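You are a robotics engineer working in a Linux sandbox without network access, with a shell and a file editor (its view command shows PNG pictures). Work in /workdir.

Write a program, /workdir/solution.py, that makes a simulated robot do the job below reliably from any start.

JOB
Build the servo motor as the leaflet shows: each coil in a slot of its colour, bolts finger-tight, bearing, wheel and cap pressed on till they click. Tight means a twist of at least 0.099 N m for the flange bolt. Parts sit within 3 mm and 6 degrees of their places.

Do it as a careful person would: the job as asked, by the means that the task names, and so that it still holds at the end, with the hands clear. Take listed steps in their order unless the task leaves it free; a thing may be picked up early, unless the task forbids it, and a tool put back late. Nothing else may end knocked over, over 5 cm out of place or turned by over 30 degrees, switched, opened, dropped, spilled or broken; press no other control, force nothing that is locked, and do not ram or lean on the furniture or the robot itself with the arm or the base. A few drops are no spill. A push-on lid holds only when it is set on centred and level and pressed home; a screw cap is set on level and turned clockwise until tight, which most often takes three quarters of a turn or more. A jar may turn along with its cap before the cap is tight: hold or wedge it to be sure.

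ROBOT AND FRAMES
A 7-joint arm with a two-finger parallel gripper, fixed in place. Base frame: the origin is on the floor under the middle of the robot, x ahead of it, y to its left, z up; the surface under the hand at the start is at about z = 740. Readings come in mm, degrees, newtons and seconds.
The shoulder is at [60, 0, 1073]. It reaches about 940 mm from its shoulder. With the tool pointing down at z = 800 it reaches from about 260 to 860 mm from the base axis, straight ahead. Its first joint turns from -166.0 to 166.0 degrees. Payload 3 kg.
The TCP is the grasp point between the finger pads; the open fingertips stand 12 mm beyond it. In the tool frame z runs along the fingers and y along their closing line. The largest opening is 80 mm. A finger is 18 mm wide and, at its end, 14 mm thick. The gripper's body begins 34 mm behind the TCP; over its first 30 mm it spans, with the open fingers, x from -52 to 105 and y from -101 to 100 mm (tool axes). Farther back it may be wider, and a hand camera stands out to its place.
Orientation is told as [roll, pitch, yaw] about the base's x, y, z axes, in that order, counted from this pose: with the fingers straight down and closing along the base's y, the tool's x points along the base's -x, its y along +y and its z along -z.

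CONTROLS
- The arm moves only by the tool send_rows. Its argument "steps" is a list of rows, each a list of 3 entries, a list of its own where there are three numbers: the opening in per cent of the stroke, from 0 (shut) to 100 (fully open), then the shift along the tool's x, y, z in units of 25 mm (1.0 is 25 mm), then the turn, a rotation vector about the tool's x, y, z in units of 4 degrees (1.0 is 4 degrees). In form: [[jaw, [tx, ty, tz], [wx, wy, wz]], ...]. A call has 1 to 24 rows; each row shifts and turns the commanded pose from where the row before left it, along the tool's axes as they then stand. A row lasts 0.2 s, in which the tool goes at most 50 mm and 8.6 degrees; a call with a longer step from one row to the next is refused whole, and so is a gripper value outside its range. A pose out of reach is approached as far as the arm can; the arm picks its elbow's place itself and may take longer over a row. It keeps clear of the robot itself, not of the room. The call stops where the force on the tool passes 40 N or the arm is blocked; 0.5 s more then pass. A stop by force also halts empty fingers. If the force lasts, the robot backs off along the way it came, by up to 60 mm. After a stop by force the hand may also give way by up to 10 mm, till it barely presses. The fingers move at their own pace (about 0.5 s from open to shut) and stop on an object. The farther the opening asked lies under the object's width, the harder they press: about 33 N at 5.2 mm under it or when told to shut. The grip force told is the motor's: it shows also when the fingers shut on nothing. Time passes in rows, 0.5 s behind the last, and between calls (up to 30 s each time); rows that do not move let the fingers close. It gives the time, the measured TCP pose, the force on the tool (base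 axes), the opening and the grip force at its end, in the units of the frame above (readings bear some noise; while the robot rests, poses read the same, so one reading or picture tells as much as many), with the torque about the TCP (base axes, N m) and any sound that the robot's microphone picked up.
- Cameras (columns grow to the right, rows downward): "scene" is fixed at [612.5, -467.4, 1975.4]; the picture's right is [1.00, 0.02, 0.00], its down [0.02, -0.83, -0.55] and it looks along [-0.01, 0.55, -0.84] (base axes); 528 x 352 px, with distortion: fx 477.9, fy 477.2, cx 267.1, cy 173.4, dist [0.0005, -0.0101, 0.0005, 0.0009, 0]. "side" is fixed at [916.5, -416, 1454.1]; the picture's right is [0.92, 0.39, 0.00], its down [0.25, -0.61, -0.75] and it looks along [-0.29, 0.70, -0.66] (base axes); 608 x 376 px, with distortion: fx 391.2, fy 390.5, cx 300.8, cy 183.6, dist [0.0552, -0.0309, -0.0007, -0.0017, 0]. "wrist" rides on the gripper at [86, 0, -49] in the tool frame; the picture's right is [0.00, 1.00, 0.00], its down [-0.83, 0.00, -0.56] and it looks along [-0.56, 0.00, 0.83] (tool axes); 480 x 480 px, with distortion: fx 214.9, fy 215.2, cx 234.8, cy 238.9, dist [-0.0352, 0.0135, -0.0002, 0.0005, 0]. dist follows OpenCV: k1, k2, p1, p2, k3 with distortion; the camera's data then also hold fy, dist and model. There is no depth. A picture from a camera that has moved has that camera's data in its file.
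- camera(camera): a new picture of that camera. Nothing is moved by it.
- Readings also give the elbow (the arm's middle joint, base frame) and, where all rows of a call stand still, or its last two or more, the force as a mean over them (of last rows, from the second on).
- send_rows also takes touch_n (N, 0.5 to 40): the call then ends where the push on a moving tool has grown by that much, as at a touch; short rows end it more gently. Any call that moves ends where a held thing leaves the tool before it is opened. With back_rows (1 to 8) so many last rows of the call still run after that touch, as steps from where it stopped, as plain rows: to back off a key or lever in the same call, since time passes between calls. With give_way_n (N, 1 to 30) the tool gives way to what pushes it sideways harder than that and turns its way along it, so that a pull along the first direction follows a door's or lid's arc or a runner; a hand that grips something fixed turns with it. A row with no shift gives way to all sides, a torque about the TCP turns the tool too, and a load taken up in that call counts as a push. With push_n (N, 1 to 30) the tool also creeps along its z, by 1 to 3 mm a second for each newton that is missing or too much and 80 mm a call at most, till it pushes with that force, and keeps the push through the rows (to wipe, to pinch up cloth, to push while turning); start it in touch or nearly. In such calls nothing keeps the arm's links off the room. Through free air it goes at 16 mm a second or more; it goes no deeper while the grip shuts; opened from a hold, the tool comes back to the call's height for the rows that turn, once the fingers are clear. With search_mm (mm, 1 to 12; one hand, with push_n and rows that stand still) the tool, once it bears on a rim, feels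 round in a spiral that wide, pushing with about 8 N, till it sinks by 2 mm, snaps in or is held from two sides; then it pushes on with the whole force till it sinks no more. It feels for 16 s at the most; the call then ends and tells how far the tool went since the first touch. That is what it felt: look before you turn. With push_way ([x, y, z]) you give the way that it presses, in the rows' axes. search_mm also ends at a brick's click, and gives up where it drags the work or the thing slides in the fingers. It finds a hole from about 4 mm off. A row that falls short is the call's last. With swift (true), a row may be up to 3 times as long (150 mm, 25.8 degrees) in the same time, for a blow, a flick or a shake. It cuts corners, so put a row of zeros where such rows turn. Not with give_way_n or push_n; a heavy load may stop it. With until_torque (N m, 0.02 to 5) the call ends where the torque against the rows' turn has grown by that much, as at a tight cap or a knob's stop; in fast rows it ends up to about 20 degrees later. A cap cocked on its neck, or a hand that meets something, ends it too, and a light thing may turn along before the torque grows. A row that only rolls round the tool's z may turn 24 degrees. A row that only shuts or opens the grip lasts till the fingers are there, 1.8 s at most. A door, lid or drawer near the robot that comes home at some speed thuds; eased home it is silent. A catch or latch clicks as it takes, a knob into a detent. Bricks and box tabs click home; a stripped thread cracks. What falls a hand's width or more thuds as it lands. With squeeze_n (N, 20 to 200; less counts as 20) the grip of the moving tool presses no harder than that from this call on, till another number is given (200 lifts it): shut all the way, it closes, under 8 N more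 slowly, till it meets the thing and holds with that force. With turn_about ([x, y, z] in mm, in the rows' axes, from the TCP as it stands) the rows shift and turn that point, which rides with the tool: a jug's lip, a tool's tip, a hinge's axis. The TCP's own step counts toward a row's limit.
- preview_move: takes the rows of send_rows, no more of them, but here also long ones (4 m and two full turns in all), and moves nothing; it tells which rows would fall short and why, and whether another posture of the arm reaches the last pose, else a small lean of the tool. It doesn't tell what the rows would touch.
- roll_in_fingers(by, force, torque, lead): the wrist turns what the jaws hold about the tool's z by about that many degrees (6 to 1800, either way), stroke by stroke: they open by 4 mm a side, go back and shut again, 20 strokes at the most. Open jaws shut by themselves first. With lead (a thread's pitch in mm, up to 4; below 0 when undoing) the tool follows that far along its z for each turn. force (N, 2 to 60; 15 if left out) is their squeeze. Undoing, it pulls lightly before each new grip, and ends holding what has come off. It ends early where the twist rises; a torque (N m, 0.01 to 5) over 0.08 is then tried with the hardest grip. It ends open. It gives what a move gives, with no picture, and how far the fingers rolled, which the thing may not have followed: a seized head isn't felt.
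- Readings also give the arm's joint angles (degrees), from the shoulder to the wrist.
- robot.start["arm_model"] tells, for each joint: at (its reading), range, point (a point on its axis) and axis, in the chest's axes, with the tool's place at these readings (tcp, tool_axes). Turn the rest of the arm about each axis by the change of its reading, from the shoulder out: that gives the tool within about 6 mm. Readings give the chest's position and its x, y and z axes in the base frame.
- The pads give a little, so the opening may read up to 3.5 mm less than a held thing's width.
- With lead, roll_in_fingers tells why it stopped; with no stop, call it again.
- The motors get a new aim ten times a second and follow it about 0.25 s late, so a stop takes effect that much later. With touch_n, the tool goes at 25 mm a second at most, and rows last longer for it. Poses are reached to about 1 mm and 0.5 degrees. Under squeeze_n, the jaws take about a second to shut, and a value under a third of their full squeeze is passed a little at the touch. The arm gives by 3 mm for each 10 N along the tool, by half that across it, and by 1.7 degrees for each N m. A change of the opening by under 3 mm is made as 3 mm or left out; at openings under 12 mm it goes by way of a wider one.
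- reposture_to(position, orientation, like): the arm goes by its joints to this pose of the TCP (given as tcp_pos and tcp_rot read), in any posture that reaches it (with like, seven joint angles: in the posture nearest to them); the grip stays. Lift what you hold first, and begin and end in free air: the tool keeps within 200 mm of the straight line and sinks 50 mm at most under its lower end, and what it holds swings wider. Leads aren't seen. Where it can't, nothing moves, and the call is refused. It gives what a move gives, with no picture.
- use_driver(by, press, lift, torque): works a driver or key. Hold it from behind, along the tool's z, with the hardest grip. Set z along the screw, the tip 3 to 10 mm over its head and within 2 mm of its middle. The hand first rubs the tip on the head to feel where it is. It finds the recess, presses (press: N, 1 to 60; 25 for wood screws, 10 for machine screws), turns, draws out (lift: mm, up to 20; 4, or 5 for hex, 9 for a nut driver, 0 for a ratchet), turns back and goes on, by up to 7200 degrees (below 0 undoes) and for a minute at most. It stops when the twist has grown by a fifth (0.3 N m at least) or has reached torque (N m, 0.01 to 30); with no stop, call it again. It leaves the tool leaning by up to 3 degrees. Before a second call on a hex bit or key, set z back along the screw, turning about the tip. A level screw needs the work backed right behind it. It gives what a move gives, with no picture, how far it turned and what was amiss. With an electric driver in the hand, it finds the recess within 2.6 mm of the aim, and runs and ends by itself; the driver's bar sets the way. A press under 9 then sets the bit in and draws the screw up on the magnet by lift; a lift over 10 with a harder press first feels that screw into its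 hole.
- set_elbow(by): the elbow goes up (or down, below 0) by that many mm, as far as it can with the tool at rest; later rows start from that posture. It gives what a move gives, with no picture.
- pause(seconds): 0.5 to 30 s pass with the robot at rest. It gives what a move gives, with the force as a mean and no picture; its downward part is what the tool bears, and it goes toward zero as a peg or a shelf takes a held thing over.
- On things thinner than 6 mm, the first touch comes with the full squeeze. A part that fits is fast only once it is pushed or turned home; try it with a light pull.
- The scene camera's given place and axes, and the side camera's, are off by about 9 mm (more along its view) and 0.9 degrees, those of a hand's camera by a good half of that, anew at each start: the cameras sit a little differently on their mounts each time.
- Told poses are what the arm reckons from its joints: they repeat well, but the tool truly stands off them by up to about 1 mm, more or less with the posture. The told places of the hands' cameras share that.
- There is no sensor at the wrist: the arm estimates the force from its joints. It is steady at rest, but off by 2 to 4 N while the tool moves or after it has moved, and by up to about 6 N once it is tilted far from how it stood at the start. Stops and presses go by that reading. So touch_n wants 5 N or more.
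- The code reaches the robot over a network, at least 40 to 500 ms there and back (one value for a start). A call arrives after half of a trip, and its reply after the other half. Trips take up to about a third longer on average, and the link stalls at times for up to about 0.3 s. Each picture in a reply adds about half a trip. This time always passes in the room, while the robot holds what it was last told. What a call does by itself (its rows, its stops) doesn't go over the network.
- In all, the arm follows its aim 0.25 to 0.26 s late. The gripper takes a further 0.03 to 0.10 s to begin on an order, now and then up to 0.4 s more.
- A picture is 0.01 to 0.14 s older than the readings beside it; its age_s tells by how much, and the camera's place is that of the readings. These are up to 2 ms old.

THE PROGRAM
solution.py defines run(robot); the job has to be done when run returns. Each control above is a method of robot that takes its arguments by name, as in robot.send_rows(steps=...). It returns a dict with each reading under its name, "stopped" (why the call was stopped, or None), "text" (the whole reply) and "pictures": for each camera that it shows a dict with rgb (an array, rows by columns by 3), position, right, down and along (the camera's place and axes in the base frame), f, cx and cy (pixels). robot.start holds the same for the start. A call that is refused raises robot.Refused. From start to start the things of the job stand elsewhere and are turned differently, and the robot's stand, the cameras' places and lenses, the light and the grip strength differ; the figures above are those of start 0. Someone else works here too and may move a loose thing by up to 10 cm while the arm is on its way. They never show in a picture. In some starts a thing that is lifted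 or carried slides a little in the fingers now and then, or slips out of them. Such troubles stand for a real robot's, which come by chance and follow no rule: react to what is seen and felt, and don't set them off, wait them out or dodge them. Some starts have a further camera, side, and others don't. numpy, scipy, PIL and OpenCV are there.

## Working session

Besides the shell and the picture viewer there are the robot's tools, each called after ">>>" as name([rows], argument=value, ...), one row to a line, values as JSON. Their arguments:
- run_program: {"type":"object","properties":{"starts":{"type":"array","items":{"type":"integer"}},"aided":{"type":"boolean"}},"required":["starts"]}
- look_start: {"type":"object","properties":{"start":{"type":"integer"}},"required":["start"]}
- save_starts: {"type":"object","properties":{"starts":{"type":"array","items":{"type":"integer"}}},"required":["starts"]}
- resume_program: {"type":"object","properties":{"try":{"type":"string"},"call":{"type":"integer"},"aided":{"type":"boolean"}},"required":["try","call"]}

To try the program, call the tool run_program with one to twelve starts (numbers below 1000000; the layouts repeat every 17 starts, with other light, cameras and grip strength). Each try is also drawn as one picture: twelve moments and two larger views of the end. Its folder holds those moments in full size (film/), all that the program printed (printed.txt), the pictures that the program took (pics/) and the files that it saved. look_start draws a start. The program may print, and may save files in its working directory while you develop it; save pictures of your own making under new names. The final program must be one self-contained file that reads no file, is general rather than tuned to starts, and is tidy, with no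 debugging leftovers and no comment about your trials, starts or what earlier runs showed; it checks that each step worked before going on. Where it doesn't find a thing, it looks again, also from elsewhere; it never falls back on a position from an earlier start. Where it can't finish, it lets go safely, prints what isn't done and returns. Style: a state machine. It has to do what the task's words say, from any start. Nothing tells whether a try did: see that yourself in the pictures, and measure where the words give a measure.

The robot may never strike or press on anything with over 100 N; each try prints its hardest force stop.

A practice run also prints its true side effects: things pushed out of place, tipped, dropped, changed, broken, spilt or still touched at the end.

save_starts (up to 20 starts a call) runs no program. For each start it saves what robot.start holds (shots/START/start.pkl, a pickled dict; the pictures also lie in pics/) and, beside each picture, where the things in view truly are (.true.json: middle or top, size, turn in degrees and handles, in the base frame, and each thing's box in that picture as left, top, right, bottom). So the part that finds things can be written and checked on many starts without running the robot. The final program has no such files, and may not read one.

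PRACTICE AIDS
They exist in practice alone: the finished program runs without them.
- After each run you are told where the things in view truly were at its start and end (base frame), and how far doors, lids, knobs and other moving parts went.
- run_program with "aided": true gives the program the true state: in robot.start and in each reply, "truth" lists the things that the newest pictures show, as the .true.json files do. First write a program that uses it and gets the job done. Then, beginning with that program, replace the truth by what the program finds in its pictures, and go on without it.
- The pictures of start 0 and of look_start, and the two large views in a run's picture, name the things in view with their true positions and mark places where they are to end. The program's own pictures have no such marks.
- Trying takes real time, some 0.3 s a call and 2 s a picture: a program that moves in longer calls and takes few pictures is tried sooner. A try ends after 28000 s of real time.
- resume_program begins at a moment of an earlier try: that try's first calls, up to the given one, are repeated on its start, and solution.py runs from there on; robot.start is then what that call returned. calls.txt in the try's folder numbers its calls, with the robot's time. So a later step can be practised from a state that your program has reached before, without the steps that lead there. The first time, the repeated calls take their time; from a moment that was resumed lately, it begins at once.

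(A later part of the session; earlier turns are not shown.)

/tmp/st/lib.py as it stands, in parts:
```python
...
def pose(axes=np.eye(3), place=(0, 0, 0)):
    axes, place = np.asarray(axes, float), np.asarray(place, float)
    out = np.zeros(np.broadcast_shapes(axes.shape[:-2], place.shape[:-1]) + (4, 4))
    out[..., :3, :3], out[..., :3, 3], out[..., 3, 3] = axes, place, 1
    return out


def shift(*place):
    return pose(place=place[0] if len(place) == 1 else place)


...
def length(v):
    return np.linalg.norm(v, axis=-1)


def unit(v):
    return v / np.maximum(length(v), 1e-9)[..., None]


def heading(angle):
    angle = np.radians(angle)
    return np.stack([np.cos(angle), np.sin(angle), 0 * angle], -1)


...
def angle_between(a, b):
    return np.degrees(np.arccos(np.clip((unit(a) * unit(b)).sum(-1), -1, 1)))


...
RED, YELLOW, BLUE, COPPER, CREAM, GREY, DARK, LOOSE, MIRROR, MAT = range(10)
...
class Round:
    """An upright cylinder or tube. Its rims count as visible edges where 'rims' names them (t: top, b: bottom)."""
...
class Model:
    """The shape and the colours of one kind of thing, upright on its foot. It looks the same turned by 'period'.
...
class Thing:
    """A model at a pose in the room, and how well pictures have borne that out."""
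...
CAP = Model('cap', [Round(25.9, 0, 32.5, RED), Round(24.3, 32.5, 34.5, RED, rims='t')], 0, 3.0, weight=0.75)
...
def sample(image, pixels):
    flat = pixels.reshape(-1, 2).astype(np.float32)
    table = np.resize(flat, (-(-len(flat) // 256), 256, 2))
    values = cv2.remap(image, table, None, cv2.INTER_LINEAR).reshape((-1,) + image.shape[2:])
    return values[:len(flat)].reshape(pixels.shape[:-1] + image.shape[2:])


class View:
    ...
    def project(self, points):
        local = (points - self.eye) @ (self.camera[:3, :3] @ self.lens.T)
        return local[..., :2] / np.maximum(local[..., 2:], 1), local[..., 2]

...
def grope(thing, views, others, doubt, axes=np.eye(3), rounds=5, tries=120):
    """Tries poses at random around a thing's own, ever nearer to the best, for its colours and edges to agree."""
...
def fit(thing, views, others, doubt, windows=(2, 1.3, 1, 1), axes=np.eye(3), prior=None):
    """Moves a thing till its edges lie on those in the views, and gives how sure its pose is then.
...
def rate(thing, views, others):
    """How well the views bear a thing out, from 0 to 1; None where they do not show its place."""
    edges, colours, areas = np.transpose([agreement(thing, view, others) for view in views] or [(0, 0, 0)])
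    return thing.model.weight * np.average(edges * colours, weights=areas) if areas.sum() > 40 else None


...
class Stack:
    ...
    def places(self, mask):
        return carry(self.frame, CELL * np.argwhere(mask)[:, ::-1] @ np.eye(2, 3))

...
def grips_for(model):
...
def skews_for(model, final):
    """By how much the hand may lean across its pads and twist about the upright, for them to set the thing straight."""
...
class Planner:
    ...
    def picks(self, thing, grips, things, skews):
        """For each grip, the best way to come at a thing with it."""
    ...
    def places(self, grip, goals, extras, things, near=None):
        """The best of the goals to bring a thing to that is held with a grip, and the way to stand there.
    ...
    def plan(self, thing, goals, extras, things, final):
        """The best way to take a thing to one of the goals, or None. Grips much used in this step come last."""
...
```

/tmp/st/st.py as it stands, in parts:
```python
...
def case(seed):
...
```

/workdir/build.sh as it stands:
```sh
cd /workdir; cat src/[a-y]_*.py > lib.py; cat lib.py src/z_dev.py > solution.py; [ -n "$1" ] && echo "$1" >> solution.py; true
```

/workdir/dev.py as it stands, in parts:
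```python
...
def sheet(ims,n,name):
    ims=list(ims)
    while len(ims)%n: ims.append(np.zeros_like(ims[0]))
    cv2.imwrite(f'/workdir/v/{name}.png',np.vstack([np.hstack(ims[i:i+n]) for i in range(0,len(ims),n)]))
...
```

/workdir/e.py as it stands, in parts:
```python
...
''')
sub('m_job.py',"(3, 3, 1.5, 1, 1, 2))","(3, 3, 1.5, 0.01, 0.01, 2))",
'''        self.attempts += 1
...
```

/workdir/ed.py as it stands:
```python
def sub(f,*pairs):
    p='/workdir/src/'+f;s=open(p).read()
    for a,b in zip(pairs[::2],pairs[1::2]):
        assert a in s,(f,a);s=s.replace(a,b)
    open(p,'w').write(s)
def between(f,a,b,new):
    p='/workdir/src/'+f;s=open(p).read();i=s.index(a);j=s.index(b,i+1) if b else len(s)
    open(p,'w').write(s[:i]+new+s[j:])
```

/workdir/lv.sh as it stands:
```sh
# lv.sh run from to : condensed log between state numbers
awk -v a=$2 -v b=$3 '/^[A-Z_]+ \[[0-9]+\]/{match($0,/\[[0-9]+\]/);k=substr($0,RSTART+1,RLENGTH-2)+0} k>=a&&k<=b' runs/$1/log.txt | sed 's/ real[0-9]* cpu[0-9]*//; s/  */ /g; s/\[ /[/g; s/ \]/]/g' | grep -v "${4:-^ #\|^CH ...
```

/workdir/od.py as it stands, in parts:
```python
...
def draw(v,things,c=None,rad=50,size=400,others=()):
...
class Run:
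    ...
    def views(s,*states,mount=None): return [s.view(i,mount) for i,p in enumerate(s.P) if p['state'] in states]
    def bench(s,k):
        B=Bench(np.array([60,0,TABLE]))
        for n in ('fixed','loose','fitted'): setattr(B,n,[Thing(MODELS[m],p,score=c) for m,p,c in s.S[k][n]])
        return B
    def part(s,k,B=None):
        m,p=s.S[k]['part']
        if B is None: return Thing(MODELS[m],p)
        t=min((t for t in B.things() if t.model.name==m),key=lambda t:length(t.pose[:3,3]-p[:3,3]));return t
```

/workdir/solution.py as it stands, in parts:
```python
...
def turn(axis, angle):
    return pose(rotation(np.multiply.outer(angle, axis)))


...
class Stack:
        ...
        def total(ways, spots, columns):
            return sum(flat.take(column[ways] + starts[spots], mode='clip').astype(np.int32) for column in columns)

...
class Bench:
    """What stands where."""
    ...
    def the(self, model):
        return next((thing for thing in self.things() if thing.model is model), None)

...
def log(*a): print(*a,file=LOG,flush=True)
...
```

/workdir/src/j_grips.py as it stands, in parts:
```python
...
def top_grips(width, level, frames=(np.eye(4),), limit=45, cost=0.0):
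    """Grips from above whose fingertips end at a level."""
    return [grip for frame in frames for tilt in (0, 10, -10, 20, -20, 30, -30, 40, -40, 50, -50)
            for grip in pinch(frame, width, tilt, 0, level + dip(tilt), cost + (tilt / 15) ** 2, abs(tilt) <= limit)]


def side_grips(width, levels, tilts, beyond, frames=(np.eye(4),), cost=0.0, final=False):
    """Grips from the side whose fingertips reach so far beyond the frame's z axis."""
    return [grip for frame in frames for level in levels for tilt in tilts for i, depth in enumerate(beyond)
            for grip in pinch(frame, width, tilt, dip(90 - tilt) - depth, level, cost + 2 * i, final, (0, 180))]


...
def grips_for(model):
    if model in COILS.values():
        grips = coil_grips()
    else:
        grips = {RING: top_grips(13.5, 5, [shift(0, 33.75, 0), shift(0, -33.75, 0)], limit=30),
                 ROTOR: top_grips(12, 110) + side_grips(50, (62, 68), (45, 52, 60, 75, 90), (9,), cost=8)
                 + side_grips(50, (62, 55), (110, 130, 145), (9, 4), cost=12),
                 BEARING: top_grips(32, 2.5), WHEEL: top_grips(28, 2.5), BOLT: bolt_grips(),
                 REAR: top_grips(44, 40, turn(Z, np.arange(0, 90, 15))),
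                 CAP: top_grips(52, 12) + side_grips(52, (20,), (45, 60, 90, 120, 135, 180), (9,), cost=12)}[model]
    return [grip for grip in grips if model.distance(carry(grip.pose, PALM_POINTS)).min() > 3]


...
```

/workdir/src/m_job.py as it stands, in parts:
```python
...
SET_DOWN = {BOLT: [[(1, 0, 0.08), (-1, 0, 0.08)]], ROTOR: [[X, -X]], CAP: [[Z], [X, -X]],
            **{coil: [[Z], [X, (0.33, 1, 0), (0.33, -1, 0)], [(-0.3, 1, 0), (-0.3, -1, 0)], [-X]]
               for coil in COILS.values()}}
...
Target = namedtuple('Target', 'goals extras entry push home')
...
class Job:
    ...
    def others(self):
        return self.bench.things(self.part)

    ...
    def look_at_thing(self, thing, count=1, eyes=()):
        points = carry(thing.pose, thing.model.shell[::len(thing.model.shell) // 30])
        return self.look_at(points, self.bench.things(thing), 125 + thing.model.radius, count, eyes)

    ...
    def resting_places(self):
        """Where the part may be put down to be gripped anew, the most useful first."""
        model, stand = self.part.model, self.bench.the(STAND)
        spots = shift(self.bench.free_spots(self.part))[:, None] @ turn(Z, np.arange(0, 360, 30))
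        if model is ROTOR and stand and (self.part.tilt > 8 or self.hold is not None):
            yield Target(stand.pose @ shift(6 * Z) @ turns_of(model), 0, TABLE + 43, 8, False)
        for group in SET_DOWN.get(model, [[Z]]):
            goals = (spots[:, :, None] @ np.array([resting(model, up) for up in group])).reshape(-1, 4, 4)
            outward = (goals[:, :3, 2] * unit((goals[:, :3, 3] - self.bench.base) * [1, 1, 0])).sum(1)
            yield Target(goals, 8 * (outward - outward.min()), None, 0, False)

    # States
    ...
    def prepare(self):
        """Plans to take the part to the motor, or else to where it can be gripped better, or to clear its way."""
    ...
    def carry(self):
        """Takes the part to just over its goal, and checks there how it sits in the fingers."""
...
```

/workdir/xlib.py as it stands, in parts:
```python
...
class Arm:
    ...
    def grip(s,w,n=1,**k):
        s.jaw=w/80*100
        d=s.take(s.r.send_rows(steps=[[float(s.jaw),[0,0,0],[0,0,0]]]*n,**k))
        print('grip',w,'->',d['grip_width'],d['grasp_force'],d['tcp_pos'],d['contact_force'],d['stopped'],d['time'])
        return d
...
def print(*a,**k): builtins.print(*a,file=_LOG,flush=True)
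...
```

```bash
cd /workdir; cat > q.py <<'E'
from ed import *
sub('j_grips.py','''CAP: top_grips(52, 12) + side_grips(52, (20,), (45, 60, 90, 120, 135, 180), (9,), cost=12)}[model]''',
'''CAP: top_grips(52, 12) + side_grips(52, (27,), (35, 55), (14.5,), cost=9)
                 + side_grips(52, (8,), (125, 145), (14.5,), cost=9)
                 + side_grips(52, (20,), (70, 90, 110, 180), (9,), cost=12)}[model]''')
E
python3 q.py; sh build.sh; cat > q.py <<'E'
from st import *
for seed in (5,158,174,179,191,260,330,363,477):
    J,text=case(seed);p=J.part;way=[];ok=False
    for J.attempts in range(1,7):
        J.part=p;r=J.prepare().__name__
        if r=='inspect': way.append('N:'+J.part.model.name[:4]);r=J.prepare().__name__
        if r=='rake': J.part.pose=shift(J.stroke[1])@J.part.pose;way.append(f'rake{length(J.stroke[1]):.0f}');J.failures.pop(J.part,0)
        elif r=='approach':
            P=J.plan;way.append(f'{"HOME" if J.target.home else "move"}(w{P.grip.width:.0f} g{P.grip.cost:.0f} p{P.pick.cost:.0f} t{angle_between(P.goal[:3,2],Z):.0f})');J.part.pose=P.goal;J.planner.uses[round(P.grip.width)]+=1
            if J.target.home: ok=True;break
        else: way.append(r)
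    print('ok  ' if ok else 'FAIL',text,*way,flush=True)
E
timeout 550 python3 q.py; cat src/c_solids.py | sed -n 1,221p | grep -n 'class \|def ' 
```

```text
ok   5 L5 cap up[1. 0. 0.] [ 440. -573.  766.] move(w52 g9 p4 t0) HOME(w52 g0 p1 t0)
ok   158 L5 cap up[1. 0. 0.] [ 516. -573.  766.] move(w52 g9 p4 t0) HOME(w52 g0 p1 t0)
ok   174 L4 cap up[1. 0. 0.] [ 654. -456.  766.] move(w52 g9 p4 t0) HOME(w52 g0 p1 t0)
FAIL 179 L9 cap up[1. 0. 0.] [620. 220. 766.] move(w52 g9 p2 t90) move(w52 g9 p2 t90) move(w52 g13 p2 t90) move(w52 g17 p2 t90) move(w52 g21 p2 t90) move(w52 g25 p2 t90)
FAIL 191 L4 cap up[1. 0. 0.] [ 649. -407.  766.] move(w52 g9 p2 t90) move(w52 g9 p2 t90) move(w52 g13 p2 t90) move(w52 g17 p2 t90) move(w52 g21 p2 t90) move(w52 g25 p2 t90)
FAIL 260 L5 cap up[1. 0. 0.] [ 470. -587.  766.] move(w52 g9 p2 t90) move(w52 g9 p2 t90) move(w52 g13 p2 t90) move(w52 g17 p2 t90) move(w52 g21 p2 t90) move(w52 g25 p2 t90)
FAIL 330 L7 cap up[1. 0. 0.] [542. 593. 766.] choose rake41 choose rake43 rake133 move(w52 g12 p1 t90)
ok   363 L6 cap up[1. 0. 0.] [382. 135. 766.] move(w52 g9 p9 t0) HOME(w52 g0 p1 t0)
ok   477 L1 cap up[1. 0. 0.] [540. 125. 766.] move(w52 g9 p8 t0) HOME(w52 g0 p1 t0)
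9:def crossing(start, speed, low, high):
16:class Round:
19:    def __init__(self, outer, bottom, top, colour, inner=0.0, at=(0, 0), rims='tb'):
23:    def distance(self, p):
28:    def cast(self, eye, rays):
39:    def circle(self, radius, level, step):
43:    def edges(self, step):
49:    def outline(self, eye, step):
57:    def faces(self, step):
66:class Prism:
69:    def __init__(self, corners, bottom, top, colour, rims='tb'):
76:    def distance(self, p):
82:    def cast(self, eye, rays):
88:    def along(self, i, step):
91:    def edges(self, step):
99:    def outline(self, eye, step):
102:    def faces(self, step):
113:def block(x0, x1, y0, y1, bottom, top, colour, rims='tb'):
117:def wedge(x0, x1, half0, half1, bottom, top, colour, rims='tb'):
121:def joined(groups):
125:class Model:
131:    def __init__(self, name, pieces, period, step, shiny=False, weight=1.0):
146:    def distance(self, p):
152:    def cast(self, eye, rays):
155:    def contours(self, eye):
160:class Thing:
163:    def __init__(self, model, at, score=0.0):
167:    def middle(self):
171:    def tilt(self):
174:    def distance(self, points, within=30.0):
183:    def cast(self, eye, rays):
194:def turns_of(model):
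199:def aligned(model, at, near):
206:def levelled(thing):
213:def gaps(points, things, within):
```

```bash
cd /workdir; cat > q.py <<'E'
from st import *
J,text=case(179);p=J.part;J.attempts=1;J.prepare();p.pose=J.plan.goal;print(p.pose)
G=[g for g in grips_for(CAP)]
P=J.planner.picks(p,G,J.others(),skews_for(CAP,False))
T=next(J.resting_places())
for g,k in zip(G,P):
    print(g.pose[:3,2],g.pose[:3,0],g.pose[:3,3],round(g.cost,1),round(k.cost,1),round(J.planner.places(g,T.goals,T.extras,J.others())[1].cost,1))
E
timeout 550 python3 q.py; cat src/d_hand.py; sed -n 125,221p src/c_solids.py
```

```text
[[  0.    -0.5   -0.87 530.84]
 [  0.     0.87  -0.5  224.53]
 [  1.     0.     0.   765.9 ]
 [  0.     0.     0.     1.  ]]
[ 0.  0. -1.] [-1.  0.  0.] [ 0.  0. 24.] 0.0 inf 0.5
[-0.17  0.   -0.98] [-0.98  0.    0.17] [ 0.    0.   25.38] 0.4 inf 0.6
[ 0.17  0.   -0.98] [-0.98  0.   -0.17] [ 0.    0.   25.38] 0.4 inf 0.6
[-0.34  0.   -0.94] [-0.94  0.    0.34] [ 0.    0.   26.35] 1.8 inf 1.0
[ 0.34  0.   -0.94] [-0.94  0.   -0.34] [ 0.    0.   26.35] 1.8 inf 1.0
[-0.5   0.   -0.87] [-0.87  0.    0.5 ] [ 0.    0.   26.89] 4.0 inf 1.5
[ 0.5   0.   -0.87] [-0.87  0.   -0.5 ] [ 0.    0.   26.89] 4.0 inf 1.7
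[-0.64  0.   -0.77] [-0.77  0.    0.64] [ 0.    0.   26.98] 7.1 inf 2.3
[ 0.64  0.   -0.77] [-0.77  0.   -0.64] [ 0.    0.   26.98] 7.1 inf inf
[-0.77  0.   -0.64] [-0.64  0.    0.77] [ 0.    0.   26.61] 11.1 inf 4.0
[ 0.77  0.   -0.64] [-0.64  0.   -0.77] [ 0.    0.   26.61] 11.1 inf inf
[-0.57  0.   -0.82] [-0.82  0.    0.57] [-0.24  0.   27.  ] 9 inf 1.9
[-0.57  0.   -0.82] [ 0.82  0.   -0.57] [-0.24  0.   27.  ] 9 inf 3.5
[-0.82  0.   -0.57] [-0.57  0.    0.82] [ 0.49  0.   27.  ] 9 inf 5.9
[-0.82  0.   -0.57] [ 0.57  0.   -0.82] [ 0.49  0.   27.  ] 9 inf inf
[-0.82  0.    0.57] [0.57 0.   0.82] [0.49 0.   8.  ] 9 1.9 inf
[-0.82  0.    0.57] [-0.57  0.   -0.82] [0.49 0.   8.  ] 9 3.9 inf
[-0.57  0.    0.82] [0.82 0.   0.57] [-0.24  0.    8.  ] 9 7.1 inf
[-0.57  0.    0.82] [-0.82  0.   -0.57] [-0.24  0.    8.  ] 9 inf inf
[-0.94  0.   -0.34] [-0.34  0.    0.94] [ 5.35  0.   20.  ] 12 1.5 inf
[-0.94  0.   -0.34] [ 0.34  0.   -0.94] [ 5.35  0.   20.  ] 12 1.7 inf
[-1.  0. -0.] [-0.  0.  1.] [ 3.  0. 20.] 12 0.6 inf
[-1.  0. -0.] [ 0.  0. -1.] [ 3.  0. 20.] 12 0.7 inf
[-0.94  0.    0.34] [0.34 0.   0.94] [ 5.35  0.   20.  ] 12 1.0 inf
[-0.94  0.    0.34] [-0.34  0.   -0.94] [ 5.35  0.   20.  ] 12 1.2 inf
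[-0.  0.  1.] [1. 0. 0.] [ 0.  0. 20.] 12 inf inf
[-0.  0.  1.] [-1.  0. -0.] [ 0.  0. 20.] 12 inf inf


# ----------------------------------------------------------------------------------------------------------- the hand

CAMERA_MOUNT = pose(np.transpose([[0, 1, 0], [-0.8269, 0, -0.5623], [-0.5623, 0, 0.8269]]), (86, 0, -48))
FINGERTIP = 12.0
FINGER_SECTIONS = np.array([[12, 9, 0, 14], [-8, 9, 0, 17], [-22, 10.5, 8, 26], [-35, 10.5, 0, 26]])
"""A finger's cross-sections: level, half width, and how far its inner and outer faces are behind the pad."""


def finger_corners(opening, side):
    return np.array([[[x, side * (opening / 2 + y), level] for x, y in
                      ((-half, inner), (half, inner), (half, outer), (-half, outer))]
                     for level, half, inner, outer in FINGER_SECTIONS])


def hand_outlines(opening):
    """The corners of the convex pieces of the hand that show in its camera's pictures."""
    yield grid([-18, 20], [-101, 101], [-34, -45])
    for side in (-1, 1):
        corners = finger_corners(opening, side)
        for i in range(len(corners) - 1):
            yield corners[i:i + 2].reshape(-1, 3)


def skin(corners, step):
    """Points all over a box-like piece, which is given by its corners as a 2 x 2 x 2 block."""
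    corners = np.reshape(corners, (2, 2, 2, 3)).astype(float)
    counts = [np.ceil(length(np.diff(corners, axis=axis)).max() / step) + 1 for axis in range(3)]
    lattice = ndimage.zoom(corners, np.r_[np.divide(counts, 2), 1], order=1, mode='nearest')
    outside = np.ones(lattice.shape[:3], bool)
    outside[1:-1, 1:-1, 1:-1] = False
    return lattice[outside]


def bar(profile, half, step):
    return skin([[x, y, z] for x, z in profile for y in (-half, half)], step)


FINGER_POINTS = np.concatenate([skin(finger_corners(0, side)[i:i + 2, [0, 1, 3, 2]], step)
                                for side in (-1, 1) for i, step in enumerate((3.4, 6, 7))])
FINGER_WAYS = np.repeat([-Y, Y], len(FINGER_POINTS) // 2, 0)
PALM_POINTS = np.concatenate([bar([(-18, -34), (18, -34), (-25, -95), (25, -95)], 101, 11),
                              bar([(-52, -45), (-28, -45), (-52, -82), (-28, -82)], 18, 10),
                              bar([(76, -62), (97, -49), (90, -82), (108, -68)], 14, 10),
                              bar([(25, -82), (78, -64), (30, -100), (86, -80)], 14, 14)])
WRIST_BALLS = np.array([[0, 0, -135, 52], [0, -70, -132, 42], [0, 75, -125, 32], [0, 0, -190, 50], [0, 0, -245, 50.0]])
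FOREARM_BALLS = np.array([[0, 0, 53], [0, 75, 54], [-80, 85, 45], [-160, 50, 56], [-240, 0, 62], [-330, 0, 68.0]])
"""Balls that fill the forearm: how far each is from the wrist along the fifth and the sixth axis, and its radius."""


def finger_points(opening):
    return FINGER_POINTS + np.multiply.outer(np.divide(opening, 2), FINGER_WAYS)
class Model:
    """The shape and the colours of one kind of thing, upright on its foot. It looks the same turned by 'period'.

    A plain shape matches pictures more easily than others, so its matches have less weight.
    """

    def __init__(self, name, pieces, period, step, shiny=False, weight=1.0):
        self.name, self.pieces, self.period, self.step, self.weight = name, pieces, period, step, weight
        points, normals, colours = joined((p, n, np.full(len(p), piece.colour))
                                          for piece in pieces for p, n in piece.faces(1.6 * step))
        colours[shiny & (normals[:, 2] == 0)] = MIRROR
        bare = self.distance(points + 0.3 * normals) > 0.1
        self.points, self.normals, self.colours = points[bare], normals[bare], colours[bare]
        edges = joined(edge for piece in pieces for edge in piece.edges(step))
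        bare = self.distance(edges[0] + 0.3 * edges[2]) > 0.1
        self.edges = [column[bare] for column in edges]
        self.shell = np.concatenate([self.points, self.edges[0]])
        self.middle = (self.shell.min(0) + self.shell.max(0)) / 2
        self.radius = length(self.shell - self.middle).max()
        self.height = self.shell[:, 2].max()

    def distance(self, p):
        out = self.pieces[0].distance(p)
        for piece in self.pieces[1:]:
            out = np.minimum(out, piece.distance(p))
        return out

    def cast(self, eye, rays):
        return np.min([piece.cast(eye, rays) for piece in self.pieces], 0)

    def contours(self, eye):
        """Points of all edges and outlines, their directions, and the way out of the solid at each."""
        return joined([self.edges] + [edge for piece in self.pieces for edge in piece.outline(eye, self.step)])


class Thing:
    """A model at a pose in the room, and how well pictures have borne that out."""

    def __init__(self, model, at, score=0.0):
        self.model, self.pose, self.score = model, at, score

    @property
    def middle(self):
        return self.pose[:3, :3] @ self.model.middle + self.pose[:3, 3]

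    @property
    def tilt(self):
        return angle_between(self.pose[:3, 2], Z)

    def distance(self, points, within=30.0):
        """How far points are from the solid; all that is farther than 'within' counts as that far."""
        out = np.full(points.shape[:-1], within)
        offset = points - self.middle
        near = np.einsum('...i,...i', offset, offset) < (self.model.radius + within) ** 2
        if near.any():
            out[near] = np.minimum(within, self.model.distance(carry(inverse(self.pose), points[near])))
        return out

    def cast(self, eye, rays):
        """How far rays of unit length go till they meet the solid."""
        out = np.full(len(rays), np.inf)
        offset = self.middle - eye
        near = offset @ offset - np.maximum(rays @ offset, 0) ** 2 < self.model.radius ** 2
        if near.any():
            axes = self.pose[:3, :3]
            out[near] = self.model.cast((eye - self.pose[:3, 3]) @ axes, rays[near] @ axes)
        return out


def turns_of(model):
    """The turns about its axis that leave a model as it is."""
    return turn(Z, np.arange(0, 360, model.period or 15))


def aligned(model, at, near):
    """Of the poses that make no difference to a model, the one that is turned most like another."""
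    local = at[:3, :3].T @ near[:3, :3]
    angle = np.degrees(np.arctan2(local[1, 0] - local[0, 1], local[0, 0] + local[1, 1]))
    return at @ turn(Z, angle - wrap(angle, model.period) if model.period else angle)


def levelled(thing):
    """The pose of a thing; a round one that does not stand upright is turned till its y is level."""
    if thing.model.period or thing.tilt < 8:
        return thing.pose
    return thing.pose @ turn(Z, bearing_of(thing.pose[2, :3]))


def gaps(points, things, within):
    """How far points are from the nearest of the things, up to a limit."""
    out = np.full(points.shape[:-1], within)
    if points.size:
        low, high = points.reshape(-1, 3).min(0), points.reshape(-1, 3).max(0)
        for thing in things:
            if length(np.clip(thing.middle, low, high) - thing.middle) < thing.model.radius + within:
                out = np.minimum(out, thing.distance(points, within))
    return out
```

```bash
cd /workdir; cat > q.py <<'E'
from ed import *
sub('m_job.py','''            yield Target(goals, 8 * (outward - outward.min()), None, 0, False)
''','''            whim = self.planner.lots.uniform(0, 8 * max(self.planner.uses.total() - 1, 0), len(goals))
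            yield Target(goals, 8 * (outward - outward.min()) + whim - whim.min(), None, 0, False)
''')
sub('m_job.py','''        """Where the part may be put down to be gripped anew, the most useful first."""''','''        """Where the part may be put down to be gripped anew, the most useful first; the more often, the more by lot."""''')
E
python3 q.py; python3 -c "import sys;print(sys.version)"; cat build.sh; cat > /tmp/dev.txt <<'E'
def DEV(J):
    def choose():
        J.part=J.bench.the(CAP)
        for ups in ([X,-X],[-Z],[X,-X],[Z]):
            SET_DOWN[CAP]=[ups];log('EXP',ups);J.planner.uses.clear()
            for i in range(3):
                J.attempts=3;st=J.inspect if i else J.prepare;J.views=[];want=J.part.pose
                while st.__name__ not in('choose','lose','dismiss'):
                    st=st()
                    if st.__name__=='grasp': J.part.pose=J.part.pose
                if st.__name__=='choose': break
            DATA['states'].append(dict(DATA['states'][-1],name='exp',part=('cap',J.part.pose)))
            log('LOOK',len(DATA['states'])-1,J.part.middle,J.part.tilt);J.look_at_thing(J.part,5)
    J.choose=choose
    c=Bench.confirm
    def keep(s,t,v):
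        a=t.pose;r=c(s,t,v)
        if angle_between(a[:3,2],t.pose[:3,2])>90: t.pose=t.pose@shift(t.model.middle)@turn(X,180)@shift(-t.model.middle)
        return r
    Bench.confirm=keep
E
sh build.sh "$(cat /tmp/dev.txt)"; tail -3 solution.py
```

```text
3.13.15 (main, Aug  5 2026, 12:25:43) [GCC 15.3.0]
cd /workdir; cat src/[a-y]_*.py > lib.py; cat lib.py src/z_dev.py > solution.py; [ -n "$1" ] && echo "$1" >> solution.py; true
        if angle_between(a[:3,2],t.pose[:3,2])>90: t.pose=t.pose@shift(t.model.middle)@turn(X,180)@shift(-t.model.middle)
        return r
    Bench.confirm=keep
```

>>> run_program(starts=[136,137,138], aided=true)

```text
start 136: the program ran to its end; ended at 311 s after 142 calls; force stops 0; side effects: none; picture: runs/020_start136/film.png
truly, at the start (base frame, mm): red coil middle [539.0, 412.0, 771.0], turned 109.0 degrees; yellow coil middle [359.0, 252.0, 771.0], turned -91.0 degrees; blue coil middle [252.0, 391.0, 771.0], turned 40.0 degrees; red coil middle [353.0, 674.0, 771.0], turned 42.0 degrees; yellow coil middle [536.0, 447.0, 772.0], turned -45.0 degrees; blue coil middle [392.0, 505.0, 774.0], turned 51.0 degrees; red coil middle [223.0, 598.0, 771.0], turned 149.0 degrees; yellow coil middle [527.0, 227.0, 771.0], turned 136.0 degrees; blue coil middle [489.0, 594.0, 771.0], turned -49.0 degrees; servo rotor middle [873.0, 292.0, 810.0], turned -6.0 degrees; busbar ring middle [714.0, 410.0, 747.0], turned 64.0 degrees; rear housing middle [946.0, 93.0, 766.0], turned 6.0 degrees; sealed bearing middle [777.0, 123.0, 745.0], turned -57.0 degrees; flange bolt middle [177.0, 467.0, 746.0], turned -150.0 degrees; flange bolt middle [613.0, 160.0, 746.0], turned -30.0 degrees; flange bolt middle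 [450.0, 319.0, 746.0], turned 20.0 degrees
truly, at the end (base frame, mm): red coil middle [539.0, 412.0, 771.0], turned 109.0 degrees; yellow coil middle [359.0, 252.0, 771.0], turned -91.0 degrees; blue coil middle [252.0, 391.0, 771.0], turned 40.0 degrees; red coil middle [353.0, 674.0, 771.0], turned 42.0 degrees; yellow coil middle [536.0, 447.0, 772.0], turned -45.0 degrees; blue coil middle [392.0, 505.0, 774.0], turned 51.0 degrees; red coil middle [223.0, 598.0, 771.0], turned 149.0 degrees; yellow coil middle [527.0, 227.0, 771.0], turned 136.0 degrees; blue coil middle [489.0, 594.0, 771.0], turned -49.0 degrees; servo rotor middle [873.0, 292.0, 810.0], turned -6.0 degrees; busbar ring middle [714.0, 410.0, 747.0], turned 64.0 degrees; rear housing middle [946.0, 93.0, 766.0], turned 6.0 degrees; sealed bearing middle [777.0, 123.0, 745.0], turned -57.0 degrees; flange bolt middle [177.0, 467.0, 746.0], turned -150.0 degrees; flange bolt middle [613.0, 160.0, 746.0], turned -30.0 degrees; flange bolt middle [450.0, 319.0, 746.0], turned 20.0 degrees

start 137: the program ran to its end; ended at 269 s after 126 calls; force stops 0; side effects: none; picture: runs/020_start137/film.png
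truly, at the start (base frame, mm): red coil middle [528.0, 610.0, 771.0], turned 80.0 degrees; yellow coil middle [273.0, 355.0, 771.0], turned 123.0 degrees; blue coil middle [304.0, 450.0, 774.0], turned 113.0 degrees; red coil middle [404.0, 655.0, 771.0], turned 60.0 degrees; yellow coil middle [310.0, 321.0, 771.0], turned 110.0 degrees; blue coil middle [151.0, 472.0, 771.0], turned 28.0 degrees; red coil middle [351.0, 781.0, 771.0], turned 118.0 degrees; yellow coil middle [544.0, 553.0, 771.0], turned 117.0 degrees; blue coil middle [155.0, 681.0, 771.0], turned -53.0 degrees; servo rotor middle [771.0, 375.0, 810.0], turned -88.0 degrees; busbar ring middle [762.0, 170.0, 747.0], turned -89.0 degrees; rear housing middle [879.0, 299.0, 766.0], turned 34.0 degrees; sealed bearing middle [626.0, 250.0, 745.0], turned -70.0 degrees; flange bolt middle [548.0, 96.0, 746.0], turned -132.0 degrees; flange bolt middle [615.0, 536.0, 746.0], turned 137.0 degrees; flange bolt middle [649.0, 364.0, 746.0], turned -32.0 degrees
truly, at the end (base frame, mm): red coil middle [528.0, 610.0, 771.0], turned 80.0 degrees; yellow coil middle [273.0, 355.0, 771.0], turned 123.0 degrees; blue coil middle [304.0, 450.0, 774.0], turned 113.0 degrees; red coil middle [404.0, 655.0, 771.0], turned 60.0 degrees; yellow coil middle [310.0, 321.0, 771.0], turned 110.0 degrees; blue coil middle [151.0, 472.0, 771.0], turned 28.0 degrees; red coil middle [351.0, 781.0, 771.0], turned 118.0 degrees; yellow coil middle [544.0, 553.0, 771.0], turned 117.0 degrees; blue coil middle [155.0, 681.0, 771.0], turned -53.0 degrees; servo rotor middle [771.0, 375.0, 810.0], turned -88.0 degrees; busbar ring middle [762.0, 170.0, 747.0], turned -89.0 degrees; rear housing middle [879.0, 299.0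, 766.0], turned 34.0 degrees; sealed bearing middle [626.0, 250.0, 745.0], turned -70.0 degrees; flange bolt middle [548.0, 96.0, 746.0], turned -132.0 degrees; flange bolt middle [615.0, 536.0, 746.0], turned 137.0 degrees; flange bolt middle [699.0, 451.0, 746.0], turned 70.0 degrees

start 138: the program ran to its end; ended at 212 s after 86 calls; force stops 0; side effects: sv cap on the floor; picture: runs/020_start138/film.png
truly, at the start (base frame, mm): red coil middle [504.0, 600.0, 771.0], turned 173.0 degrees; yellow coil middle [267.0, 306.0, 771.0], turned 122.0 degrees; blue coil middle [129.0, 650.0, 771.0], turned -26.0 degrees; red coil middle [183.0, 483.0, 774.0], turned 156.0 degrees; yellow coil middle [351.0, 631.0, 751.0], turned -58.0 degrees; blue coil middle [387.0, 249.0, 774.0], turned 42.0 degrees; red coil middle [448.0, 543.0, 771.0], turned -82.0 degrees; yellow coil middle [116.0, 427.0, 771.0], turned 63.0 degrees; blue coil middle [518.0, 520.0, 771.0], turned 30.0 degrees; servo rotor middle [597.0, 366.0, 810.0], turned -36.0 degrees; busbar ring middle [512.0, 238.0, 747.0], turned -128.0 degrees; rear housing middle [848.0, 166.0, 766.0], turned 54.0 degrees; sealed bearing middle [704.0, 356.0, 745.0], turned -133.0 degrees; flange bolt middle [444.0, 125.0, 746.0], turned -167.0 degrees; flange bolt middle [412.0, 189.0, 746.0], turned 122.0 degrees; flange bolt middle [223.0, 363.0, 746.0], turned -109.0 degrees
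truly, at the end (base frame, mm): red coil middle [504.0, 600.0, 771.0], turned 173.0 degrees; yellow coil middle [267.0, 306.0, 771.0], turned 122.0 degrees; blue coil middle [129.0, 650.0, 771.0], turned -26.0 degrees; red coil middle [183.0, 483.0, 774.0], turned 156.0 degrees; yellow coil middle [351.0, 631.0, 751.0], turned -58.0 degrees; blue coil middle [387.0, 249.0, 774.0], turned 42.0 degrees; red coil middle [448.0, 543.0, 771.0], turned -82.0 degrees; yellow coil middle [116.0, 427.0, 771.0], turned 63.0 degrees; blue coil middle [518.0, 520.0, 771.0], turned 30.0 degrees; servo rotor middle [597.0, 366.0, 810.0], turned -36.0 degrees; busbar ring middle [512.0, 238.0, 747.0], turned -128.0 degrees; rear housing middle [848.0, 166.0, 766.0], turned 54.0 degrees; sealed bearing middle [704.0, 356.0, 745.0], turned -133.0 degrees; flange bolt middle [444.0, 125.0, 746.0], turned -167.0 degrees; flange bolt middle [412.0, 189.0, 746.0], turned 122.0 degrees; flange bolt middle [223.0, 363.0, 746.0], turned -109.0 degrees
Traceback (most recent call last):
  File "solution.py", line 2260, in run
    try: J.run()
         ~~~~~^^
  File "solution.py", line 1611, in run
    state = state()
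  File "solution.py", line 2283, in choose
    J.attempts=3;st=J.inspect if i else J.prepare;J.views=[];want=J.part.pose
                                                                  ^^^^^^^^^^^
AttributeError: 'NoneType' object has no attribute 'pose'
```

```bash
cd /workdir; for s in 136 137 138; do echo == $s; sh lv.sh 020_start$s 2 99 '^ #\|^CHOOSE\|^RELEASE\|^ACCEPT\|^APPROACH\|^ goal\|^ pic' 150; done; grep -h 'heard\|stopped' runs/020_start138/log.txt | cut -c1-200
```

```text
== 136
PREPARE [2] cap [671. -33.6 757.2] yaw42.7 tilt0.0 s0.52
 plan home=False w52 grip4.0 pick1.7/30 open68 place14.2/60 [684.6 134.9 765.9]
 confirm cap [0.1 1.7 -0.1] tilt0 0.61
GRASP [4] cap [671.1 -31.9 757.2] yaw32.7 tilt0.1 s0.61
 inhand [0.4 -0.2 -0.7] [0.1 -0.2 -0.1] s0.64 [672.2 -32.6 817.7] tilt0.2
CARRY [5] cap [672.2 -32.6 817.7] yaw87.8 tilt0.2 s0.61
 inhand [0.2 -0.1 -0.1] [0. 0.2 -0.] s0.65 [676.1 120. 799.9] tilt90.3
INSERT [6] cap [676.1 120. 799.9] yaw44.0 tilt90.3 s0.61
LOOK 8 [676.6 120. 765.9] 89.84684608738745
EXP [array([-0., -0., -1.])]
PREPARE [9] cap [676.6 120. 765.9] yaw-172.6 tilt89.8 s0.61
RAKE [10] cap [676.6 120. 765.9] yaw-172.6 tilt89.8 s0.61
INSPECT [11] cap [676.6 120. 765.9] yaw-172.6 tilt89.8 s0.61
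 confirm cap [0. 0. 0.] tilt90 0.01
INSPECT [12] cap [676.6 120. 765.9] yaw-172.6 tilt89.8 s0.61
 confirm cap [0. 0. 0.] tilt90 0.01
LOOK 13 [676.6 120. 765.9] 89.84684608738745
EXP [array([1., 0., 0.]), array([-1., -0., -0.])]
PREPARE [14] cap [676.6 120. 765.9] yaw-172.6 tilt89.8 s0.61
 plan home=False w52 grip12.0 pick0.5/0 open68 place0.5/0 [709.2 39.9 765.9]
 confirm cap [0. 0. 0.] tilt90 0.0
INSPECT [16] cap [676.6 120. 765.9] yaw-172.6 tilt89.8 s0.61
 confirm cap [0. 0. 0.] tilt90 0.0
INSPECT [17] cap [676.6 120. 765.9] yaw-172.6 tilt89.8 s0.61
 confirm cap [0. 0. 0.] tilt90 0.0
LOOK 18 [676.6 120. 765.9] 89.84684608738745
EXP [array([0., 0., 1.])]
PREPARE [19] cap [676.6 120. 765.9] yaw-172.6 tilt89.8 s0.61
 plan home=False w52 grip9.0 pick3.6/35 open68 place5.9/55 [676. 119.9 740.]
 confirm cap [0. 0. 0.] tilt90 0.01
INSPECT [21] cap [676.6 120. 765.9] yaw-172.6 tilt89.8 s0.61
 confirm cap [0. 0. 0.] tilt90 0.01
INSPECT [22] cap [676.6 120. 765.9] yaw-172.6 tilt89.8 s0.61
 confirm cap [0. 0. 0.] tilt90 0.0
LOOK 23 [676.6 120. 765.9] 89.84684608738745
END t 310.7 mem 697 cpu 135.391175663
== 137
PREPARE [2] cap [596.5 149.5 757.2] yaw50.9 tilt0.0 s0.48
 plan home=False w52 grip9.0 pick5.9/55 open68 place5.4/35 [51.9 665.2 765.9]
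 confirm cap [-0.6 0.3 0.1] tilt0 0.62
GRASP [4] cap [595.9 149.8 757.3] yaw52.3 tilt0.0 s0.62
 inhand [-0.5 0.1 -0.1] [0. -0.1 0.] s0.72 [596.4 149.1 816.9] tilt0.2
CARRY [5] cap [596.4 149.1 816.9] yaw-69.2 tilt0.2 s0.62
 inhand [-0.4 -0.1 -0.2] [-0.1 -2.9 -0.1] s0.46 [51.6 646.8 801.3] tilt92.9
INSERT [6] cap [51.6 646.8 801.3] yaw-83.1 tilt92.9 s0.62
LOOK 8 [51.7 648.1 767.1] 90.17641140874049
EXP [array([-0., -0., -1.])]
PREPARE [9] cap [51.7 648.1 767.1] yaw-89.6 tilt90.2 s0.62
LOOK 10 [51.7 648.1 767.1] 90.17641140874049
EXP [array([1., 0., 0.]), array([-1., -0., -0.])]
PREPARE [11] cap [51.7 648.1 767.1] yaw-89.6 tilt90.2 s0.62
 plan home=False w52 grip12.0 pick1.2/9 open68 place0.6/0 [99.9 585.2 765.9]
 confirm cap [-2.3 -1.3 -1.3] tilt90 0.53
GRASP [13] cap [49.4 646.8 765.8] yaw-97.9 tilt90.2 s0.53
 inhand [-0.6 0.1 0.2] [0. 0.1 0.4] s0.53 [48.7 647. 825.2] tilt90.2
CARRY [14] cap [48.7 647. 825.2] yaw-179.6 tilt90.2 s0.53
 inhand [0. -0. -0.] [-0. 0.1 -0.] s0.53 [99.8 567.1 799.8] tilt90.0
INSERT [15] cap [99.8 567.1 799.8] yaw173.8 tilt90.0 s0.53
LOOK 17 [99.7 568.2 765.5] 89.97756669864506
EXP [array([0., 0., 1.])]
PREPARE [18] cap [99.7 568.2 765.5] yaw173.8 tilt90.0 s0.53
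RAKE [19] cap [99.7 568.2 765.5] yaw173.8 tilt90.0 s0.53
INSPECT [20] cap [99.7 568.2 765.5] yaw173.8 tilt90.0 s0.53
 confirm cap [0. 0. 0.] tilt90 0.06
INSPECT [21] cap [99.7 568.2 765.5] yaw173.8 tilt90.0 s0.53
 confirm cap [0. 0. 0.] tilt90 0.05
LOOK 22 [99.7 568.2 765.5] 89.97756669864506
END t 268.9 mem 681 cpu 126.377905384
== 138
PREPARE [2] cap [627.8 107.1 757.2] yaw38.5 tilt0.0 s0.49
 plan home=False w52 grip4.0 pick1.7/30 open68 place12.9/60 [706.8 -63.3 765.9]
 confirm cap [-0.2 1. 0.1] tilt0 0.56
GRASP [4] cap [627.7 108.2 757.2] yaw32.1 tilt0.1 s0.56
 inhand [0.7 0. -0.6] [-0.4 -0.9 0.2] s0.58 [628.3 107.5 817.9] tilt1.0
CARRY [5] cap [628.3 107.5 817.9] yaw128.6 tilt1.0 s0.56
 inhand [-0. 0. 0.3] [0.2 0.8 -0.1] s0.66 [692.7 -72.7 801.] tilt90.0
INSERT [6] cap [692.7 -72.7 801.] yaw75.6 tilt90.0 s0.56
LOOK 8 [693. -72.1 765.5] 90.0475652132937
EXP [array([-0., -0., -1.])]
PREPARE [9] cap [693. -72.1 765.5] yaw28.4 tilt90.0 s0.56
 plan home=False w52 grip9.0 pick6.1/36 open68 place6.1/55 [675.9 184.1 774.5]
 confirm cap [-1.2 -0.4 -0.3] tilt88 0.63
GRASP [11] cap [691.8 -72.5 765.2] yaw-75.3 tilt88.0 s0.63
 inhand [-0.6 0.1 -0.2] [-0. 0.3 -0.] s0.53 [691.3 -72.5 826.] tilt88.3
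CARRY [12] cap [691.3 -72.5 826.] yaw109.5 tilt88.3 s0.63
 TROUBLE [' ~~~~~~~~~~~~~~~^^', ' File "solution.py", line 1628, in watch_load']
RECOVER [13] cap [682. -75.9 839.3] yaw97.0 tilt160.7 s0.63
LOSE [14] cap [694.1 -67.2 749.] yaw97.0 tilt160.7 s0.63
SEARCH [15]
 rear housing[847. 166. 765.]t0s0.50 busbar ring[512. 239. 747.]t0s0.51 rotor[597. 366. 811.]t0s0.51 red coil[448. 543. 770.]t0s0.55 red coil[183. 483
EXP [array([1., 0., 0.]), array([-1., -0., -0.])]
Traceback (most recent call last):
 File "solution.py", line 2260, in run
 try: J.run()
 ~~~~~^^
 File "solution.py", line 1611, in run
 state = state()
 File "solution.py", line 2283, in choose
 J.attempts=3;st=J.inspect if i else J.prepare;J.views=[];want=J.part.pose
 ^^^^^^^^^^^
AttributeError: 'NoneType' object has no attribute 'pose'

END t 211.8 mem 742 cpu 111.708552482
   #52 t146 send7 {'touch_n': 7.0} [684.2 -77.1 764.7] F [ 0.6 -2.9  1.3] w 51.2 stopped in row 5: the force on the tool changed by as much as was asked; the commanded pose now lies on the row's line,
   #75 t194 send22  [685.4 -76.7 848.5] F [ 0.7 -5.4 -4.8] w 0.0 [ 29  44 -28 100 -37  59 -75] stopped in row 17: the held thing left the tool; the commanded pose is now the measured one
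   #76 t195 send1  [685.4 -76.5 848.6] F [ 1.  -3.9 -3.1] w 30.0 heard: thud, thud
```

```bash
cd /workdir; cat > q.py <<'E'
from od import *
ims=[]
for n,k in(('020_start136',8),('020_start137',8),('020_start137',17),('020_start138',8)):
    R=Run(n);p=R.part(k)
    for v in R.views(k): ims.append(draw(v,[],p.middle,55,300))
sheet(ims,5,'a')
E
timeout 550 python3 q.py
```

```text
(no output)
```

View /workdir/v/a.png

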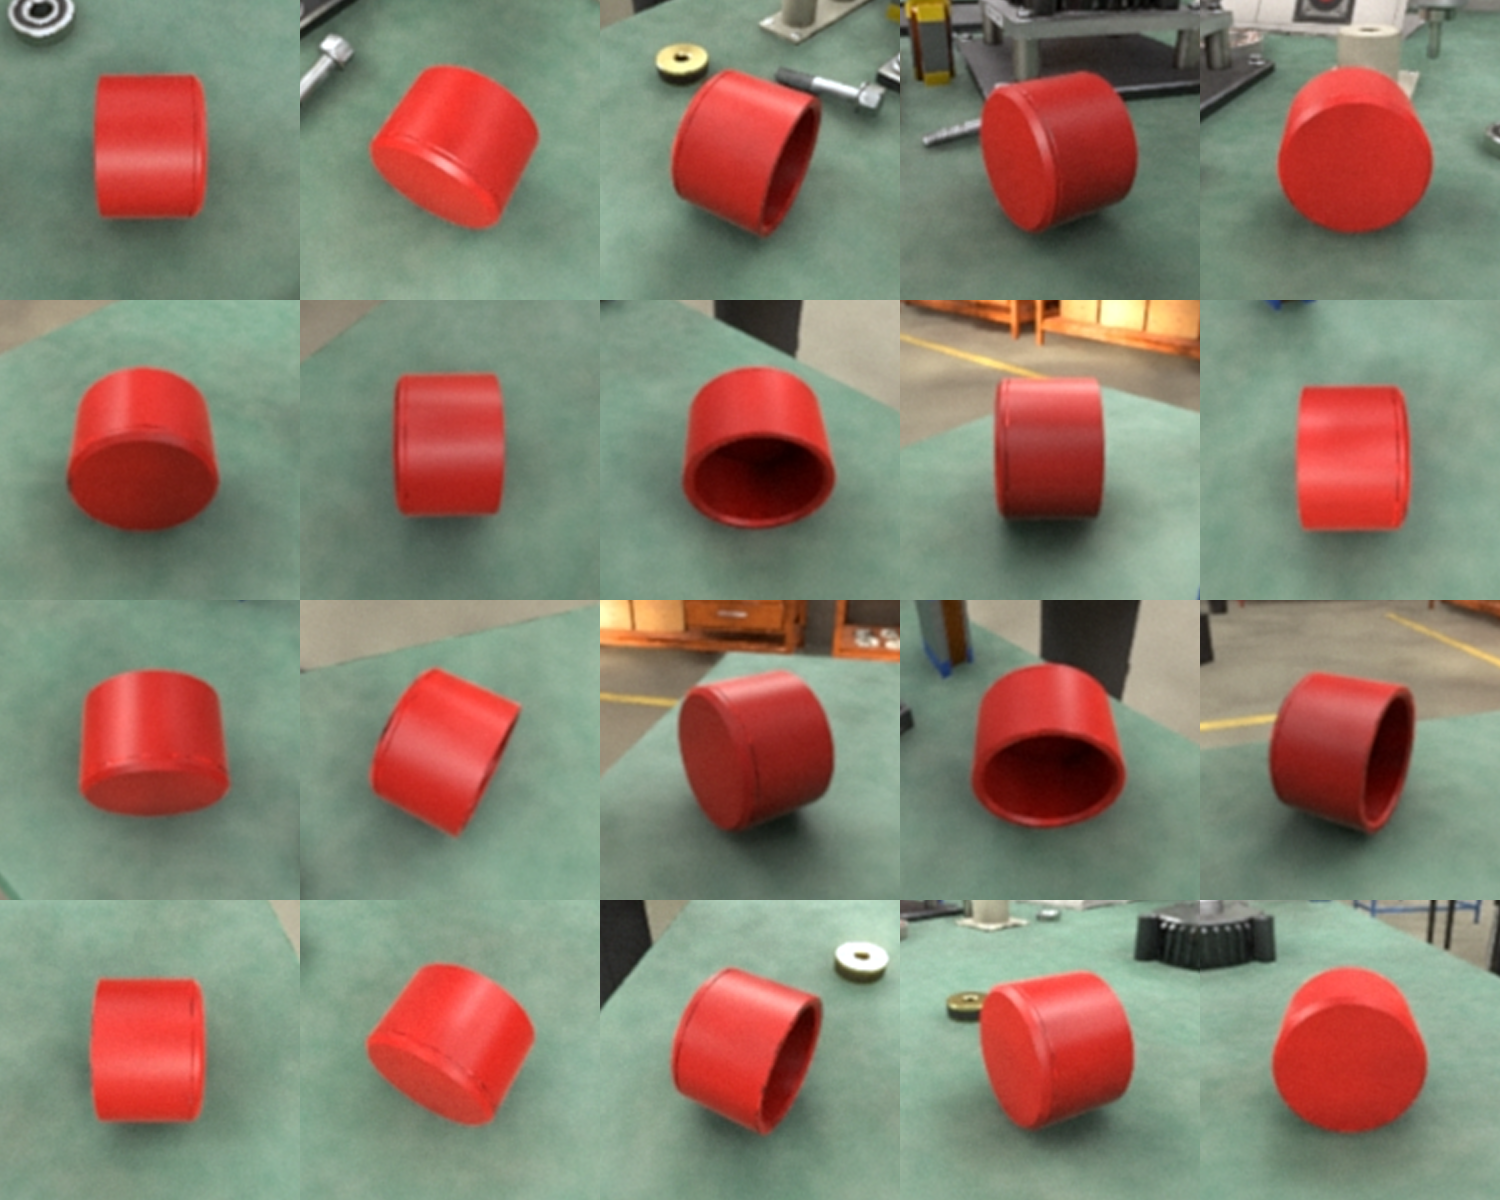

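```bash
cd /workdir; cat > q.py <<'E'
from od import *
H=Model('cap', [Round(25.9, 0, 32.5, RED, 22.3), Round(24.3, 31, 34.5, RED, rims='t')], 0, 3.0, weight=0.75)
def flip(t): return t.pose@shift(t.model.middle)@turn(X,180)@shift(-t.model.middle)
def hollow(at,v):
    out=[]
    for z,n in((0,-1),(34.5,1)):
        c=carry(at,np.array([[0,0,z]]))[0];f=unit(v.eye-c)@at[:3,2]*n
        if f>.2:
            b=[np.median(sample(v.rgb,v.project(carry(at,r*heading(np.arange(0,360,10))+z*Z))[0]).astype(float).sum(1)) for r in(17,23.5)]
            out.append(f'{"open" if n<0 else "top"} f{f:.2f} {b[0]/b[1]:.2f}')
    return out
for n,k in(('020_start136',8),('020_start137',8),('020_start137',17),('020_start138',8),('020_start138',3),('020_start137',3),('020_start136',3)):
    R=Run(n);p=R.part(k);V=R.views(k)
    t=Thing(H,p.pose);grope(t,V,[],(3,3,3,5,5,5));fit(t,V,[],(3,3,3,5,5,5))
    for v in V:
        s=[]
        for M in(CAP,H):
          for at in(t.pose,flip(t)):
            u=Thing(M,at);fit(u,[v],[],(1,1,1,2,2,2));s.append(rate(u,[v],[]))
        print(n,k,np.array(s),hollow(t.pose,v))
E
timeout 550 python3 q.py
```

```text
020_start136 8 [0.52 0.48 0.52 0.48] []
020_start136 8 [0.58 0.6  0.59 0.39] ['top f0.30 0.98']
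020_start136 8 [0.58 0.5  0.52 0.5 ] ['open f0.22 0.50']
020_start136 8 [0.61 0.52 0.61 0.45] ['top f0.40 0.92']
020_start136 8 [0.58 0.63 0.58 0.45] ['top f0.87 0.98']
020_start137 8 [0.61 0.6  0.61 0.48] ['top f0.62 0.91']
020_start137 8 [0.55 0.5  0.55 0.5 ] []
020_start137 8 [0.6  0.57 0.57 0.57] ['open f0.63 0.49']
020_start137 8 [0.5  0.44 0.5  0.44] []
020_start137 8 [0.58 0.5  0.58 0.5 ] []
020_start137 17 [0.57 0.56 0.57 0.41] ['top f0.32 0.95']
020_start137 17 [0.56 0.5  0.58 0.5 ] []
020_start137 17 [0.54 0.5  0.54 0.41] ['top f0.39 0.93']
020_start137 17 [0.57 0.55 0.54 0.55] ['open f0.63 0.43']
020_start137 17 [0.53 0.5  0.51 0.5 ] ['open f0.29 0.35']
020_start138 8 [0.51 0.46 0.51 0.46] []
020_start138 8 [0.54 0.39 0.54 0.39] ['top f0.28 0.94']
020_start138 8 [0.6  0.49 0.53 0.49] ['open f0.24 0.55']
020_start138 8 [0.6  0.41 0.6  0.41] ['top f0.38 0.90']
020_start138 8 [0.58 0.64 0.58 0.46] ['top f0.87 1.02']
020_start138 3 [0.57 0.37 0.57 0.46] ['top f0.41 1.07']
020_start137 3 [0.63 0.68 0.63 0.43] ['top f0.92 1.02']
020_start136 3 [0.62 0.66 0.62 0.5 ] ['top f0.38 0.95']
```

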